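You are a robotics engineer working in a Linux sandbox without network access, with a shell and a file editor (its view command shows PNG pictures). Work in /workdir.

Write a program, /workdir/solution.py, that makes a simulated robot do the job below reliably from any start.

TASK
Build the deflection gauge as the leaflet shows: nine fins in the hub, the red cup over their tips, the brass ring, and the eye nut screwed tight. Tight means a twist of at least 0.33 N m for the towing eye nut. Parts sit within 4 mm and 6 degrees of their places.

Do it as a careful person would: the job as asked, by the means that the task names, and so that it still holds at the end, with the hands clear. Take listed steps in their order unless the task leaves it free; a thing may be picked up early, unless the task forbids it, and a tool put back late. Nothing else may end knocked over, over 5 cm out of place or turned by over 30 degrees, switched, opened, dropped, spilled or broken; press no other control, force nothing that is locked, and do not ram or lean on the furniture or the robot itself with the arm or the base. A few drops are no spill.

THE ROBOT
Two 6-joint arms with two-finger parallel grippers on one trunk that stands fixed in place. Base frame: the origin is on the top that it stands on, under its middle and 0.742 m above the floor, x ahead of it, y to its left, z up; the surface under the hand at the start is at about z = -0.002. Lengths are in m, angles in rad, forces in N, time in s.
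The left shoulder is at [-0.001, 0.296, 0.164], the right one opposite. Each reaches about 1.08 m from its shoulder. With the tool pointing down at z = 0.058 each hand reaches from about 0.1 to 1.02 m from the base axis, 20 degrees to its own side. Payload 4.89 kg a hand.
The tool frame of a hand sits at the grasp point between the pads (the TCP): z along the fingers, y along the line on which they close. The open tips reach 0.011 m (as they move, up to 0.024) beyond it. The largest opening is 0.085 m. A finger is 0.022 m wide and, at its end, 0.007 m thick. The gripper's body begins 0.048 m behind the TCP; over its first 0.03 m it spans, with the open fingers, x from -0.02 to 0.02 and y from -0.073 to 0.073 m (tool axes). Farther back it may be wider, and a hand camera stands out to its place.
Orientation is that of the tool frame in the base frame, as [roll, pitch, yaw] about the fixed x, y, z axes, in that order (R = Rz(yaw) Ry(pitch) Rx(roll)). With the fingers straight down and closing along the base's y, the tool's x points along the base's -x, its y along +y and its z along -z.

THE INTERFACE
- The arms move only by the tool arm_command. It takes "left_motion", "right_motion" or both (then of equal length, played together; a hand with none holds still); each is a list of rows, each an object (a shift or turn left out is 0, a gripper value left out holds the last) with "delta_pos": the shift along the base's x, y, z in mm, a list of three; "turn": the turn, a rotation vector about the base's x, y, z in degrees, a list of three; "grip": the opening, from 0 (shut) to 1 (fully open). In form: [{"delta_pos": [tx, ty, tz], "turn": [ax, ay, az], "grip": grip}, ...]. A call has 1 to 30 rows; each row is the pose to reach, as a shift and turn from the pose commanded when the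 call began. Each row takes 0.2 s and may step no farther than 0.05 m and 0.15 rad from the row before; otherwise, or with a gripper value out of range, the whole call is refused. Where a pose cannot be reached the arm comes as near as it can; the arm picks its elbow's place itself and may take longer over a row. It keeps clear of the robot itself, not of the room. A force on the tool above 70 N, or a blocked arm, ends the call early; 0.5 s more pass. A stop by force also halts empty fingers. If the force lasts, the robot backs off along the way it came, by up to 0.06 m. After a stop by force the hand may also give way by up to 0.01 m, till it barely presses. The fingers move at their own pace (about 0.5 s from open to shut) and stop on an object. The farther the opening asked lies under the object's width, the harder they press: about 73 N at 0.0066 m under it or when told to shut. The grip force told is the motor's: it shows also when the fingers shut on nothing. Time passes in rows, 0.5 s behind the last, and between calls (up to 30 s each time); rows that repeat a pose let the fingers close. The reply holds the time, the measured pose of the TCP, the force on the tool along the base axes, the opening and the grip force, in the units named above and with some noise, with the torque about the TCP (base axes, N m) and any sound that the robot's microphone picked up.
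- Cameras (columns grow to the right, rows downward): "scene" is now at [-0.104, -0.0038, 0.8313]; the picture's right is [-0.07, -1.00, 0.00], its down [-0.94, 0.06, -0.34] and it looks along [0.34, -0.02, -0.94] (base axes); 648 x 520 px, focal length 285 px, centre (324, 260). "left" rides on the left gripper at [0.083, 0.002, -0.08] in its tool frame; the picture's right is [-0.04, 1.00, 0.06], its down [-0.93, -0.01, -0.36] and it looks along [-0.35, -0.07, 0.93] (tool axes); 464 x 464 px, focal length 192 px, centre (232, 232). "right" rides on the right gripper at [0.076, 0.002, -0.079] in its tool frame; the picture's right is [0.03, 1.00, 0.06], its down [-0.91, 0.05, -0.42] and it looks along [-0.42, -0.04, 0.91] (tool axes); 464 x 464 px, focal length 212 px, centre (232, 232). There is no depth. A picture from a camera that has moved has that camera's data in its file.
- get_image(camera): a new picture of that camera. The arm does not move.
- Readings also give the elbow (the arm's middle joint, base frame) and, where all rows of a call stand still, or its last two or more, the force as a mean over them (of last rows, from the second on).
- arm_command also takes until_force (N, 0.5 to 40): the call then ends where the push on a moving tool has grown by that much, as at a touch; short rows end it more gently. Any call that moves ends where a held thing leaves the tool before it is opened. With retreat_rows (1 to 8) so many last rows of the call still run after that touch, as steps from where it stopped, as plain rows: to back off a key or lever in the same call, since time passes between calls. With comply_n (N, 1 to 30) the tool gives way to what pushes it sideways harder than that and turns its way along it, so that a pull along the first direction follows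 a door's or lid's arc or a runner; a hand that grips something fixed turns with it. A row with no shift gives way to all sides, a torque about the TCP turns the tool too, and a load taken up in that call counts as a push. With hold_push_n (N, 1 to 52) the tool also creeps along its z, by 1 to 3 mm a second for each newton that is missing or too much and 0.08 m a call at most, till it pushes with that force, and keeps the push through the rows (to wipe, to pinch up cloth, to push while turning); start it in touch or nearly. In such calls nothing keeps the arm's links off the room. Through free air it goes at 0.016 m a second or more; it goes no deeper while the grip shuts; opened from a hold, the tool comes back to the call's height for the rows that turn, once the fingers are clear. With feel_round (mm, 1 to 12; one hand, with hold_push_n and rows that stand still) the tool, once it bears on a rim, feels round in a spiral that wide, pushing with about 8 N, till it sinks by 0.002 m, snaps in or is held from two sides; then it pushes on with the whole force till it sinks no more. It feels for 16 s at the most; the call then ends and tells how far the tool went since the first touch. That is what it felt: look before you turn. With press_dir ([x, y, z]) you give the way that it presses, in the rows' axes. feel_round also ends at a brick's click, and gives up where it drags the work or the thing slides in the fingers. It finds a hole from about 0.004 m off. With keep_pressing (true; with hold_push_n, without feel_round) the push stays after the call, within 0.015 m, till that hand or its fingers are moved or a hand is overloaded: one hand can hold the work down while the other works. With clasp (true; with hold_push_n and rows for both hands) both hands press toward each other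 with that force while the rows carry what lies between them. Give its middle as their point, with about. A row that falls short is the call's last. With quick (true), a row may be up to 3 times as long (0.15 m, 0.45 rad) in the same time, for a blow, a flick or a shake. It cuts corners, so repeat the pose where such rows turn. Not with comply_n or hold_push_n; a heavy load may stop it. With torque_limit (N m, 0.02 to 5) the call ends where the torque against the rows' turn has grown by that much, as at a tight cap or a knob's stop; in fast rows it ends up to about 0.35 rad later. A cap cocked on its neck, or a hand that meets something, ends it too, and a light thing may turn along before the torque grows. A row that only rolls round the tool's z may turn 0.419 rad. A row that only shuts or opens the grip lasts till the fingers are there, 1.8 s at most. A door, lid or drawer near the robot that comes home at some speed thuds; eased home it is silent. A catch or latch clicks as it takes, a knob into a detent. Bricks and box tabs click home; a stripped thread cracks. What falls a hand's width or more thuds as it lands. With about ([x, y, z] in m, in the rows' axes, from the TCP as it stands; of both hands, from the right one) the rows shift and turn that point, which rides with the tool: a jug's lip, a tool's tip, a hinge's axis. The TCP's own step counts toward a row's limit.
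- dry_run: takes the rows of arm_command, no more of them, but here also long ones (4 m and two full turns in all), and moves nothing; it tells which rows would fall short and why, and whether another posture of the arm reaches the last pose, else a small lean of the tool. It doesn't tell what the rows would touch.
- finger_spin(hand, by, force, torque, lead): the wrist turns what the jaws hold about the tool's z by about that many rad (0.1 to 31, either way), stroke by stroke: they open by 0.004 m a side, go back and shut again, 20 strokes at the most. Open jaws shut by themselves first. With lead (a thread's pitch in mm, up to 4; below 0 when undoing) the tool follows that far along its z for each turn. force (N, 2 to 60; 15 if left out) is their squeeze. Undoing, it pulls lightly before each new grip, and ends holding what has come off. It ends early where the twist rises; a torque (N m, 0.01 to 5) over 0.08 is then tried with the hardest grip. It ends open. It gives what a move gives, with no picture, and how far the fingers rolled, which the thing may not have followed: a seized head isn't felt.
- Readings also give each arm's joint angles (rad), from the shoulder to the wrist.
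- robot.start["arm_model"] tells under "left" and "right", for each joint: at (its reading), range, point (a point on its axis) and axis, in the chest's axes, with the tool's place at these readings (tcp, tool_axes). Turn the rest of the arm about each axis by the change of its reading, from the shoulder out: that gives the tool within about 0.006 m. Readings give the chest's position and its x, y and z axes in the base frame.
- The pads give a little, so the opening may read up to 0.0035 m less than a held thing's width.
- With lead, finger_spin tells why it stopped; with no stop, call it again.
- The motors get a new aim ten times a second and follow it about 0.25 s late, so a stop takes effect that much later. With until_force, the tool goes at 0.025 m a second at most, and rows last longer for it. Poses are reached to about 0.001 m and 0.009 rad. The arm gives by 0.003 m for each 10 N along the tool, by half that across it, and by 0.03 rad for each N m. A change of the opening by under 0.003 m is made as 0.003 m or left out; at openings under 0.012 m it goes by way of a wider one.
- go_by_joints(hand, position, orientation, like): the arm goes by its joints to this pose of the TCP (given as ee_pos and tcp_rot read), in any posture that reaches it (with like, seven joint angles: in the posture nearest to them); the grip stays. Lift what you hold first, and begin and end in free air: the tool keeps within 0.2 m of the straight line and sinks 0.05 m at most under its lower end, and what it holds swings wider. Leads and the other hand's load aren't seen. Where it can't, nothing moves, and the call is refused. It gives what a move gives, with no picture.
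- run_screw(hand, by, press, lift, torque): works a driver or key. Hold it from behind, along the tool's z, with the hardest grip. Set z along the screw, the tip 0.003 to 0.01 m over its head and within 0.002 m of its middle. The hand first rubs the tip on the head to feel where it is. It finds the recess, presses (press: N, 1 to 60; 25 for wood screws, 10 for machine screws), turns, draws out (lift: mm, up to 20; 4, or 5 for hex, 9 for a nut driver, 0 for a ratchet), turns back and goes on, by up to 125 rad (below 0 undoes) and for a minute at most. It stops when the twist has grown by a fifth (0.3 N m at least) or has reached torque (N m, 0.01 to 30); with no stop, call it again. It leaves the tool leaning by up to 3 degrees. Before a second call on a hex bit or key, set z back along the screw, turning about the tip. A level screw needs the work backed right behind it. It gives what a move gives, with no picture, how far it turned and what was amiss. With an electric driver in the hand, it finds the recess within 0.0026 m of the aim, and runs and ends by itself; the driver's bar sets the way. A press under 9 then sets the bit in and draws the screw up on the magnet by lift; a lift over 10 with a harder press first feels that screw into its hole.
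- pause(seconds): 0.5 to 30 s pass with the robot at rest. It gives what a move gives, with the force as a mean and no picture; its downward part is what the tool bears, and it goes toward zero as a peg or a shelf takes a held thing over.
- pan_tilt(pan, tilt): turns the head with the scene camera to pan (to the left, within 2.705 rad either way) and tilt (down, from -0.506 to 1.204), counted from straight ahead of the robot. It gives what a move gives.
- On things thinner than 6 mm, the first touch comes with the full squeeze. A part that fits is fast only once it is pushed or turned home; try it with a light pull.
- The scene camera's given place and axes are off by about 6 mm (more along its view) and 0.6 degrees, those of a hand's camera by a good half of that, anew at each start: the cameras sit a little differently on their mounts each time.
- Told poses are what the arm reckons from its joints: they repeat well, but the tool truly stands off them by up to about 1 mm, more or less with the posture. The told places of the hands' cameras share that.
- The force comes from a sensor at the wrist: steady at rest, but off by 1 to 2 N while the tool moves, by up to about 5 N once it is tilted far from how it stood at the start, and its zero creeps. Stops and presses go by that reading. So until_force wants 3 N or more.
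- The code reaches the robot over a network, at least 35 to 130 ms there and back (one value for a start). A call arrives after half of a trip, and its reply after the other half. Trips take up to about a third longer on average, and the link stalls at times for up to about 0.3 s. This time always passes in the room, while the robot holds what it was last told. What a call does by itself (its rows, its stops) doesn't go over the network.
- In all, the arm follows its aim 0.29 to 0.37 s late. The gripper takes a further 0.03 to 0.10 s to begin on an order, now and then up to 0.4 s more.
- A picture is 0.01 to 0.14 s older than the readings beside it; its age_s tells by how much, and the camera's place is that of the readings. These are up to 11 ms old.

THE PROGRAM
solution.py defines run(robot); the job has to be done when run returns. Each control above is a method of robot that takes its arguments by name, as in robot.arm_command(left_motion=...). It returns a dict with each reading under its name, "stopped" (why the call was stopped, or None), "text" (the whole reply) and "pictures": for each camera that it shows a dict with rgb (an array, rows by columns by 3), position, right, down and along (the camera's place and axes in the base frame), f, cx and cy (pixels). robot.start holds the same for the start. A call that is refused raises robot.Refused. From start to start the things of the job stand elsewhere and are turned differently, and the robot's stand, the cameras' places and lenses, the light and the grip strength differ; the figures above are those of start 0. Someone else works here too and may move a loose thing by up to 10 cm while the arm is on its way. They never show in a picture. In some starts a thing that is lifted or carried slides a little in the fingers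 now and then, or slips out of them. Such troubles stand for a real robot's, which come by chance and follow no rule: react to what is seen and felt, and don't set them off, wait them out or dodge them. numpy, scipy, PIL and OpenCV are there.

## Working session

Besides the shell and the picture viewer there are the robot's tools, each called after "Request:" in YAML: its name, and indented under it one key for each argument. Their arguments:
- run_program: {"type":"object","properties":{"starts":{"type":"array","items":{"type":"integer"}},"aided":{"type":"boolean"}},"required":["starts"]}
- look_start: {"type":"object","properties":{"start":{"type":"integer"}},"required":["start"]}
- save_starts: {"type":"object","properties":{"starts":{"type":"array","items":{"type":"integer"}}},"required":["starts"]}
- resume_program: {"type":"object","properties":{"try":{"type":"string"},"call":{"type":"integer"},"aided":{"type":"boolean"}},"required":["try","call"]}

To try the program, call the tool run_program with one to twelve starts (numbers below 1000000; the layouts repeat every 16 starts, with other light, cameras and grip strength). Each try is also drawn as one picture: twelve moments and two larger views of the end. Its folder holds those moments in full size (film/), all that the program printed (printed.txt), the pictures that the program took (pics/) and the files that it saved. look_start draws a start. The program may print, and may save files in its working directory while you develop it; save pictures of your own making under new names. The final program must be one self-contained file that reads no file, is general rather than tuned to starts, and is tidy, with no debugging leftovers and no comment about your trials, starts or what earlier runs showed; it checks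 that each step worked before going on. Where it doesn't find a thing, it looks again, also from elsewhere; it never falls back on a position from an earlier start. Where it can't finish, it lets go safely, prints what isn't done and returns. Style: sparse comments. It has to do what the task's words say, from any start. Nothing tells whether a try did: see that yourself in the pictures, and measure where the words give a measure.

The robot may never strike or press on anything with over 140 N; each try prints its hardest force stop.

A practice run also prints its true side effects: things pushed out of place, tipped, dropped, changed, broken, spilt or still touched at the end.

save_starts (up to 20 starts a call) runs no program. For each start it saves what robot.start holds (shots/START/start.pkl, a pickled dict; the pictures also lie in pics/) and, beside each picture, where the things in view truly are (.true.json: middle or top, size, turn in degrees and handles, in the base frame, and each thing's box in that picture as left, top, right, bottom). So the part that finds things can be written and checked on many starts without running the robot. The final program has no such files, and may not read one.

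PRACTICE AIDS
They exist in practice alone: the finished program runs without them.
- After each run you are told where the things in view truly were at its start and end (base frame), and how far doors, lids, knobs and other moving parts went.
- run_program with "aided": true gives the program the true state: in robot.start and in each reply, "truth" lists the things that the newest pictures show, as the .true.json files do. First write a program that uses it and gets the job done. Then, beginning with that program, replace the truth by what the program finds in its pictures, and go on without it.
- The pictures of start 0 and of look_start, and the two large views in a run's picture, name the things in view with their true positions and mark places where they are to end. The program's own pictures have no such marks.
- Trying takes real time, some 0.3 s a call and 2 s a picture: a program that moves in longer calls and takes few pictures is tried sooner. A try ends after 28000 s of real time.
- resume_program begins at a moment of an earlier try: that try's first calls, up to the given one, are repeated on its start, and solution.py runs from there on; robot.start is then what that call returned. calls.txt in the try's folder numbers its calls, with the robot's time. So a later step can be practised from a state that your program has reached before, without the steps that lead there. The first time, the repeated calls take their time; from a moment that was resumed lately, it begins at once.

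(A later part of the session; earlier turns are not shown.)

View /workdir/dev/a.png

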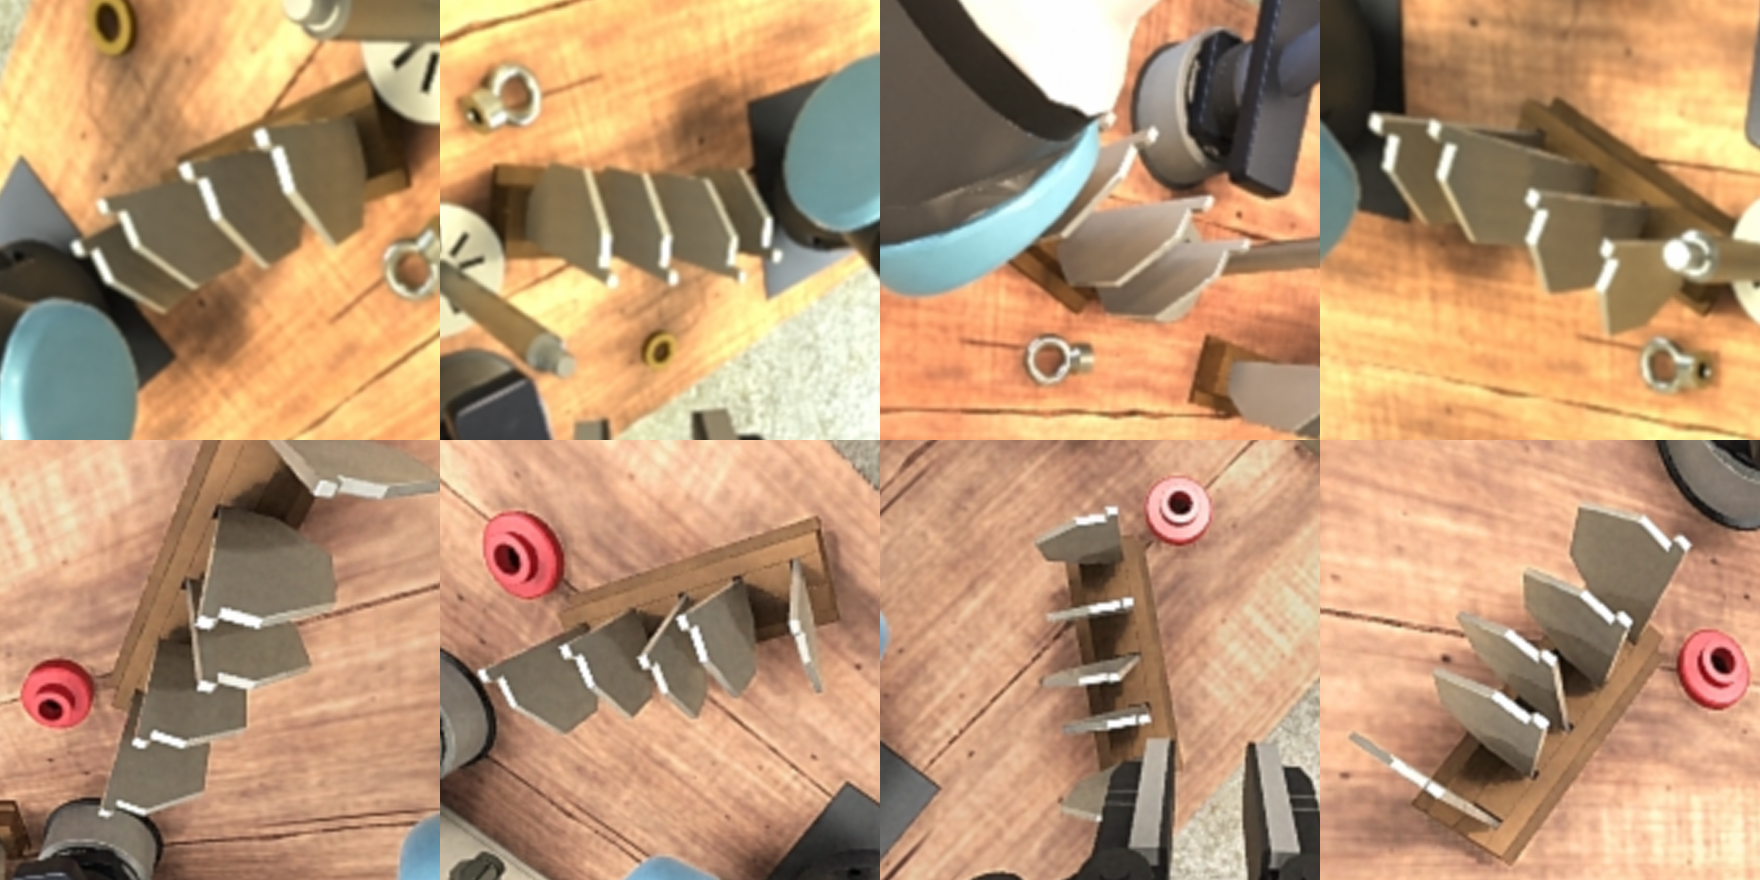

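View /workdir/dev/b.png

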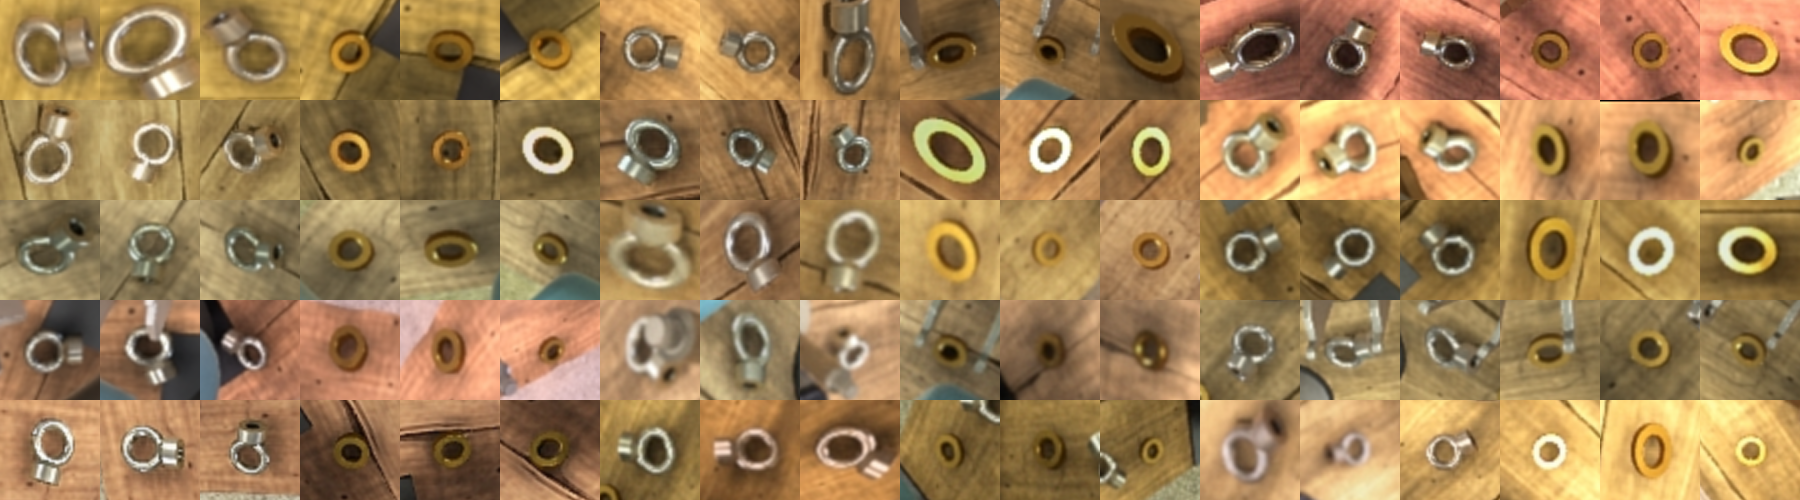

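```bash
cd /workdir && ls -la . src dev && cat src/a_kin.py src/b_room.py
```

```text
.:
total 56
drwxr-xr-x  8 agent agent  4096 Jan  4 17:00 .
drwxr-xr-x 22 root  root   4096 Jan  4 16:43 ..
drwxr-xr-x  2 agent agent  4096 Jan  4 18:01 dev
drwxr-xr-x  2 agent agent  4096 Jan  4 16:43 pics
drwxr-xr-x 28 agent agent  4096 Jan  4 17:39 runs
drwxr-xr-x 27 agent agent  4096 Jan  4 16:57 shots
-rw-r--r--  1 agent agent 22627 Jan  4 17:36 solution.py
drwxr-xr-x  2 agent agent  4096 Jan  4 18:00 src
drwxr-xr-x  3 agent agent  4096 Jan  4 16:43 start0

dev:
total 4396
drwxr-xr-x 2 agent agent    4096 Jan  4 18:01 .
drwxr-xr-x 8 agent agent    4096 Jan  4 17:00 ..
-rw-r--r-- 1 agent agent 2015595 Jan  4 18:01 a.png
-rw-r--r-- 1 agent agent 1376672 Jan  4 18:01 b.png
-rw-r--r-- 1 agent agent    3643 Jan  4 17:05 cal.py
-rw-r--r-- 1 agent agent    1510 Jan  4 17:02 e1.py
-rw-r--r-- 1 agent agent    1664 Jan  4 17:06 e2.py
-rw-r--r-- 1 agent agent    1928 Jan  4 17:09 e3.py
-rw-r--r-- 1 agent agent    4743 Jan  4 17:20 e4.py
-rw-r--r-- 1 agent agent     192 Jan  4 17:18 e5.py
-rw-r--r-- 1 agent agent    3180 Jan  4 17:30 e6.py
-rw-r--r-- 1 agent agent    1939 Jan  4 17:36 e7.py
-rw-r--r-- 1 agent agent    1177 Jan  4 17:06 geo.py
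-rw-r--r-- 1 agent agent  330020 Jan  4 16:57 l003.png
-rw-r--r-- 1 agent agent  319066 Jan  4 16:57 l005.png
-rw-r--r-- 1 agent agent  320818 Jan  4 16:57 l008.png
-rw-r--r-- 1 agent agent    1710 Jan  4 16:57 lib0.py
-rw-r--r-- 1 agent agent    6186 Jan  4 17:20 lib1.py
-rwxr-xr-x 1 agent agent      74 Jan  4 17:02 mk.sh
-rw-r--r-- 1 agent agent     678 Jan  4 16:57 mont.py
-rw-r--r-- 1 agent agent    1181 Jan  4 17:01 over.py
-rw-r--r-- 1 agent agent     757 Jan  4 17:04 sheet.py
-rw-r--r-- 1 agent agent      79 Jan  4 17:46 t1.py
-rw-r--r-- 1 agent agent    1433 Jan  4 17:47 t2.py
-rw-r--r-- 1 agent agent    1276 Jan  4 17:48 t3.py
-rw-r--r-- 1 agent agent     922 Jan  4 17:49 t4.py
-rw-r--r-- 1 agent agent    1070 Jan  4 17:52 t5.py
-rw-r--r-- 1 agent agent    1251 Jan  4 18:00 t6.py
-rw-r--r-- 1 agent agent     774 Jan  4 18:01 t7.py
-rw-r--r-- 1 agent agent    1005 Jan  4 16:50 tab.py
-rw-r--r-- 1 agent agent     799 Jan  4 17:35 tab2.py
-rw-r--r-- 1 agent agent     840 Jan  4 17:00 tri.py
-rw-r--r-- 1 agent agent    2540 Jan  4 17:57 v.py

src:
total 60
drwxr-xr-x 2 agent agent  4096 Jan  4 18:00 .
drwxr-xr-x 8 agent agent  4096 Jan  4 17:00 ..
-rw-r--r-- 1 agent agent  4893 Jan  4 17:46 a_kin.py
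-rw-r--r-- 1 agent agent  9626 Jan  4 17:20 b_room.py
-rw-r--r-- 1 agent agent  5299 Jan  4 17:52 c_shapes.py
-rw-r--r-- 1 agent agent 14362 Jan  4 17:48 d_sight.py
-rw-r--r-- 1 agent agent  4537 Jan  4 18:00 e_find.py
"""Builds the deflection gauge: nine fins, the red cup, the brass ring and the eye nut."""
import functools
import itertools

import cv2
import numpy as np
from scipy import ndimage, optimize
from scipy.spatial.transform import Rotation

HANDS = ("left", "right")
OTHER = {"left": "right", "right": "left"}
X, Y, Z = np.eye(3)


# ---------------------------------------------------------------- poses

def unit(v):
    v = np.asarray(v, float)
    return v / np.maximum(np.linalg.norm(v, axis=-1, keepdims=True), 1e-12)


def turn(vector):
    return Rotation.from_rotvec(vector).as_matrix()


def turn_vector(matrix):
    return Rotation.from_matrix(matrix).as_rotvec()


def wrap(angle, period=2 * np.pi):
    return (angle + period / 2) % period - period / 2


def pose(place=(0, 0, 0), axes=np.eye(3)):
    T = np.eye(4)
    T[:3, :3], T[:3, 3] = axes, place
    return T


def flat_pose(x, y, z, yaw):
    return pose((x, y, z), turn(Z * yaw))


def axes_from(x, z):
    z = unit(z)
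    x = unit(x - z * (x @ z))
    return np.column_stack([x, np.cross(z, x), z])


def inverse(T):
    return pose(-T[:3, :3].T @ T[:3, 3], T[:3, :3].T)


def apply(T, points):
    return np.asarray(points, float) @ T[:3, :3].T + T[:3, 3]


def shifted(T, shift):
    return pose(T[:3, 3] + shift, T[:3, :3])


def turned_about(T, point, vector):
    R = turn(vector)
    return pose(point + R @ (T[:3, 3] - point), R @ T[:3, :3])


def yaw_of(T):
    return np.arctan2(T[1, 0], T[0, 0])


def gap(A, B):
    """Distance and angle between two poses."""
    return np.linalg.norm(A[:3, 3] - B[:3, 3]), np.linalg.norm(turn_vector(A[:3, :3] @ B[:3, :3].T))


def line(A, B, step=0.01, angle=0.1):
    """Poses along the straight way from A (left out) to B."""
    shift, vector = B[:3, 3] - A[:3, 3], turn_vector(B[:3, :3] @ A[:3, :3].T)
    n = int(max(1, np.ceil(np.linalg.norm(shift) / step), np.ceil(np.linalg.norm(vector) / angle)))
    return [pose(A[:3, 3] + shift * k / n, turn(vector * k / n) @ A[:3, :3]) for k in range(1, n + 1)]


def tool_down(place, camera_yaw, pitch=0.0, roll=0.0):
    """Tool pointing down, its camera toward camera_yaw; pitch leans the wrist toward the camera."""
    R = turn(Z * camera_yaw) @ turn(Y * pitch) @ turn(X * roll) @ np.diag([1.0, -1.0, -1.0])
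    return pose(place, R)


# ---------------------------------------------------------------- the arms

SHOULDER = np.array([0.06, -0.42, 0.164])  # the left arm mirrors the right one
UPPER_ARM, FOREARM, SIDE_STEP, WRIST, HAND = 0.425, 0.392, 0.134, 0.1, 0.242
JOINT_LOW = np.array([-2.93, -1.62, 0.2, -1.11, 0.3, -3.01])
JOINT_HIGH = np.array([2.93, 1.91, 2.82, 4.72, 2.84, 3.01])
MIRROR = {"right": np.ones(3), "left": np.array([1.0, -1.0, 1.0])}
FULL_OPEN = 0.085


def chain(hand, q):
    """Four points and three directions along the arm, and the tool's pose, for joint rows q."""
    q = np.atleast_2d(q)
    q1, q2, q3, q4, q5, q6 = q.T[:, :, None]
    ahead, side = np.cos(q1) * X + np.sin(q1) * Y, np.cos(q1) * Y - np.sin(q1) * X
    elbow = SHOULDER + UPPER_ARM * (np.sin(q2) * ahead + np.cos(q2) * Z)
    wrist = elbow + FOREARM * (np.sin(q2 + q3) * ahead + np.cos(q2 + q3) * Z)
    link = np.cos(q2 + q3 - q4) * ahead - np.sin(q2 + q3 - q4) * Z
    centre = wrist + SIDE_STEP * side + WRIST * link
    z = np.cos(q5) * side + np.sin(q5) * np.cross(side, link)
    x = -np.cos(q6) * link - np.sin(q6) * np.cross(z, link)
    m = MIRROR[hand]
    T = np.tile(np.eye(4), (len(q), 1, 1))
    T[:, :3, 0], T[:, :3, 1], T[:, :3, 2] = x * m, np.cross(z * m, x * m), z * m
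    T[:, :3, 3] = (centre + HAND * z) * m
    shoulder = np.broadcast_to(SHOULDER, elbow.shape)
    return np.stack([shoulder, elbow, wrist, centre, side, link, ahead], 1) * m, T


def tool_at(hand, q):
    return chain(hand, q)[1][0]


def joints_for(hand, T):
    """Joint angles for a tool pose with the arm ahead and the elbow up, or None."""
    m = MIRROR[hand]
    x, z = T[:3, 0] * m, T[:3, 2] * m
    centre = T[:3, 3] * m - HAND * z - SHOULDER
    radius = np.hypot(*centre[:2])
    if radius < SIDE_STEP + 0.02:
        return None
    q1 = wrap(np.arctan2(centre[1], centre[0]) - np.arcsin(SIDE_STEP / radius))
    ahead, side = np.array([np.cos(q1), np.sin(q1), 0]), np.array([-np.sin(q1), np.cos(q1), 0])
    link = unit(np.cross(z, side))
    wrist = centre - WRIST * link
    out, up = wrist @ ahead, wrist[2]
    bend = (out ** 2 + up ** 2 - UPPER_ARM ** 2 - FOREARM ** 2) / (2 * UPPER_ARM * FOREARM)
    if abs(bend) > 1:
        return None
    q3 = np.arccos(bend)
    q2 = np.arctan2(out, up) - np.arctan2(FOREARM * np.sin(q3), UPPER_ARM + FOREARM * bend)
    q4 = wrap(q2 + q3 - np.arctan2(-link[2], link @ ahead) - 1.8) + 1.8
    q = np.array([q1, q2, q3, q4, np.arccos(np.clip(z @ side, -1, 1)), np.arctan2(-x @ np.cross(z, link), -x @ link)])
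    return q if np.all((q > JOINT_LOW) & (q < JOINT_HIGH)) else None


# ---------------------------------------------------------------- clearance and paths

def block(T, half, rim=0.0):
    return inverse(T), np.array(half, float), rim, False


def drum(x, y, low, high, radius):
    return inverse(pose((x, y, (low + high) / 2))), np.array([radius, 1.0, (high - low) / 2]), 0.0, True


def rod(a, b, radius):
    a, b = np.array(a, float), np.array(b, float)
    across = Y if abs(unit(b - a)[1]) < 0.9 else X
    return block(pose((a + b) / 2, axes_from(across, b - a)), (0, 0, np.linalg.norm(b - a) / 2), radius)


def solid_distances(points, solids):
    """Signed distance from each point to each solid."""
    frames, half, rim, is_round = (np.array(column, np.float32) for column in zip(*solids))
    flat = points.reshape(-1, 3).astype(np.float32)
    x, y, z = (np.abs(flat @ frames[:, k, :3].T + frames[:, k, 3]) for k in range(3))
    rounds = is_round > 0
    x[:, rounds], y[:, rounds] = np.hypot(x[:, rounds], y[:, rounds]), 0
    x, y, z = x - half[:, 0], y - half[:, 1], z - half[:, 2]
    outside = np.sqrt(np.maximum(x, 0) ** 2 + np.maximum(y, 0) ** 2 + np.maximum(z, 0) ** 2)
    inside = np.minimum(np.maximum(np.maximum(x, y), z), 0)
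    return (outside + inside - rim).reshape(*points.shape[:-1], -1)


TRUNK = [
    rod((-0.008, 0, 0.13), (-0.17, 0, 0.8), 0.022),
    rod((-0.18, 0, 0.88), (-0.12, 0, 0.87), 0.09),
    block(pose((-0.018, 0, 0.118)), (0.094, 0.024, 0.016)),
    drum(-0.082, 0, 0.1, 0.14, 0.034),
    drum(0, 0, 0, 0.1, 0.056),
]
FEET = {hand: [drum(0.06, y, 0, 0.225, 0.062), drum(0.06, y, 0, 0.05, 0.077)]
        for hand, y in (("left", 0.42), ("right", -0.42))}
PLATES = [block(pose((0.06, y, -0.005)), (0.1, 0.1, 0.007)) for y in (0.42, -0.42)]


def arm_ball_table():
    """Each ball of an arm as weights on the rows that chain gives, with its radius."""
    balls = [((1, 0, 0, 0, s, 0, 0), 0.061) for s in (0.07, 0.11, 0.145)]
    balls += [((1, 0, 0, 0, 0.178, 0, s), 0.03) for s in (-0.032, 0.032)]
    balls += [((1 - t, t, 0, 0, 0.138, 0, 0), 0.06 if abs(t - 0.5) > 0.25 else 0.052) for t in np.arange(1, 8) / 8]
    balls += [((0, 1, 0, 0, s, 0, 0), 0.066) for s in (0.15, 0.085, 0.02)]
    balls += [((0, 1 - t, t, 0, 0.007, 0, 0), 0.046) for t in np.arange(1, 8) / 8]
    balls += [((0, 0, 1, 0, s, 0, 0), 0.046) for s in (-0.015, 0.03, 0.08)]
    balls += [((0, 0, 1, 0, SIDE_STEP, s, 0), 0.046) for s in (-0.02, 0.02, 0.06)]
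    return np.array([weights for weights, _ in balls]), np.array([radius for _, radius in balls])


ARM_WEIGHTS, ARM_RADII = arm_ball_table()
UPPER_BALLS, FOREARM_BALLS = 15, 22


def finger_reach(opening):
    """How far the finger tips stand beyond the TCP."""
    return np.sqrt(0.0575 ** 2 - (opening / 2 - 0.0055) ** 2) - 0.033


def hand_balls(opening):
    """Balls (x, y, z, radius) in the tool's frame that fill wrist, gripper, camera and fingers."""
    inner, tip = opening / 2, finger_reach(opening)
    knuckle = 0.0552 + 0.16 * inner, -0.0633 - 0.55 * inner
    balls = [(0, 0, z, 0.045) for z in (-0.26, -0.22, -0.18, -0.145, -0.115)]
    balls += [(0.048, 0, -0.105, 0.014), (0.076, 0, -0.093, 0.025)]
    for side in (-1, 1):
        half = [(x, inner + 0.0037, tip - z, 0.005) for x in (-0.007, 0, 0.007) for z in (0.004, 0.012, 0.02)]
        half += [(x, inner + y, tip - z, r) for x in (-0.006, 0.006)
                 for y, z, r in ((0.006, 0.03, 0.008), (0.012, 0.042, 0.011), (0.025, 0.052, 0.011))]
        half += [(x, 0.0132 + t * (inner - 0.0057), -0.0773 + t * (tip + 0.033), 0.01)
                 for x in (-0.011, 0.011) for t in (0.3, 0.65, 1)]
        half += [(0, (inner + 0.025 + knuckle[0]) / 2, (tip - 0.052 + knuckle[1]) / 2, 0.016)]
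        half += [(0, *knuckle, 0.017), (0, 0.02, -0.092, 0.03)]
        balls += [(x, side * y, z, r) for x, y, z, r in half]
    return np.array(balls)


def arm_balls(hand, q, tool_balls):
    rows, T = chain(hand, q)
    at_tool = tool_balls[:, :3] @ T[:, :3, :3].transpose(0, 2, 1) + T[:, None, :3, 3]
    return np.concatenate([ARM_WEIGHTS @ rows, at_tool], 1), np.concatenate([ARM_RADII, tool_balls[:, 3]])


def arm_solids(hand, q, opening):
    """A resting arm as solids."""
    rows, T = chain(hand, q)
    (shoulder, elbow, wrist, centre, side, link, _), T = rows[0], T[0]
    tip = finger_reach(opening)
    return [
        rod(shoulder, shoulder + 0.15 * side, 0.066),
        rod(shoulder + 0.138 * side, elbow + 0.138 * side, 0.058),
        rod(elbow + 0.02 * side, elbow + 0.15 * side, 0.066),
        rod(elbow + 0.007 * side, wrist + 0.007 * side, 0.046),
        rod(wrist - 0.015 * side, wrist + SIDE_STEP * side, 0.046),
        rod(centre - 0.12 * link, centre, 0.046),
        rod(*apply(T, [(0, 0, -0.26), (0, 0, -0.11)]), 0.045),
        rod(*apply(T, [(0.05, 0, -0.1), (0.076, 0, -0.093)]), 0.025),
        block(T @ pose((0, 0, -0.062)), (0.02, 0.075, 0.035)),
        block(T @ pose((0, 0, tip - 0.025)), (0.013, opening / 2 + 0.015, 0.025)),
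    ]


class Space:
    """Where one arm may be, given the solids of the room and of the rest of the robot."""

    def __init__(self, hand, tool_balls, room, robot):
        self.hand, self.tool_balls = hand, tool_balls
        self.room, self.robot = room, robot + TRUNK + FEET[OTHER[hand]]

    def gaps(self, q):
        """For joint rows q, the gaps of the arm's sections to the room's solids and to the robot itself."""
        centres, radii = arm_balls(self.hand, q, self.tool_balls)
        n, k = len(centres), len(self.room)
        outer = solid_distances(centres, self.room + self.robot + FEET[self.hand]) - radii[:, None]
        outer[:, :UPPER_BALLS, -2:] = 1.0
        outer = np.minimum.reduceat(outer, (0, UPPER_BALLS, len(ARM_RADII) + 4), axis=1)
        far, near = slice(FOREARM_BALLS, None), slice(FOREARM_BALLS)
        own = np.linalg.norm(centres[:, far, None] - centres[:, None, near], axis=-1) - radii[far, None] - radii[near]
        own[:, :len(ARM_RADII) + 3 - FOREARM_BALLS, UPPER_BALLS:] = 1.0
        return outer[:, :, :k].reshape(n, -1), np.hstack([outer[:, :, k:].reshape(n, -1), own.min((1, 2))[:, None]])

    def leeway(self, q):
        """The least gap along joint rows q, the robot's own margin taken off."""
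        room, robot = self.gaps(q)
        return min(room.min(), robot.min() - 0.01)

    def straight(self, poses):
        """Joint rows for poses that follow one another, or None where the arm cannot follow."""
        rows = [joints_for(self.hand, T) for T in poses]
        if any(q is None for q in rows) or (len(rows) > 1 and np.abs(np.diff(rows, axis=0)).max() > 0.6):
            return None
        return np.array(rows)

    def path(self, start, goal, rng):
        """Corners in joint space of a free way from start to goal, or None."""
        for margin, effort in ((0.025, 0), (0.014, 0), (0.02, 200), (0.007, 400)):
            corners = self.search(start, goal, rng, margin, effort)
            if corners:
                return corners
        return None

    def search(self, start, goal, rng, margin, effort):
        need = [np.minimum(g.min(0) - 0.002, margin) for g in self.gaps(np.array([start, goal]))]

        def free(a, b):
            n = int(np.ceil(joint_travel(a, b) / 0.02)) + 1
            rows = np.linspace(b, a, n, endpoint=False)
            for part in (rows[::5], np.delete(rows, slice(None, None, 5), 0)):
                if len(part) and not all(np.all(g >= least) for g, least in zip(self.gaps(part), need)):
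                    return False
            return True

        if free(start, goal):
            return [start, goal]
        ends = [tool_at(self.hand, q) for q in (start, goal)]
        trees = [[(start, None)], [(goal, None)]]
        for tree, T in zip(trees, ends):
            for rise in (0.05, 0.1, 0.17, 0.25, 0.33):
                q = joints_for(self.hand, shifted(T, Z * rise))
                if q is None or not free(tree[-1][0], q):
                    break
                tree.append((q, tree[-1]))
        pairs = sorted(itertools.product(*map(enumerate, trees)), key=lambda p: p[0][0] + p[1][0])
        link = next(((a, b) for (_, a), (_, b) in pairs[1:] if free(a[0], b[0])), None)
        for k in range(effort):
            if link:
                break
            mine, theirs = trees[k % 2], trees[1 - k % 2]
            aim = start + (goal - start) * rng.uniform(-0.2, 1.2, 6) + rng.normal(0, 0.5, 6)
            aim = np.clip(aim, JOINT_LOW, JOINT_HIGH)
            near = min(mine, key=lambda node: joint_travel(node[0], aim))
            q = near[0] + (aim - near[0]) * min(1.0, 0.35 / joint_travel(near[0], aim))
            same = joints_for(self.hand, tool_at(self.hand, q))
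            if same is None or np.abs(same - q).max() > 0.01 or not free(near[0], q):
                continue
            mine.append((q, near))
            other = min(theirs, key=lambda node: joint_travel(node[0], q))
            if free(q, other[0]):
                link = (other, mine[-1]) if k % 2 else (mine[-1], other)
        if not link:
            return None
        corners = list(ancestors(link[0]))[::-1] + list(ancestors(link[1]))
        short, k = [start], 0
        while k < len(corners) - 1:
            k = next((j for j in range(len(corners) - 1, k + 1, -1) if free(corners[k], corners[j])), k + 1)
            short.append(corners[k])
        return short


def joint_travel(a, b):
    """About how far the arm's parts move between two postures."""
    return np.linalg.norm((a - b) * (0.75, 0.75, 0.55, 0.35, 0.3, 0.12)) + 1e-9


def ancestors(node):
    while node:
        yield node[0]
        node = node[1]
```

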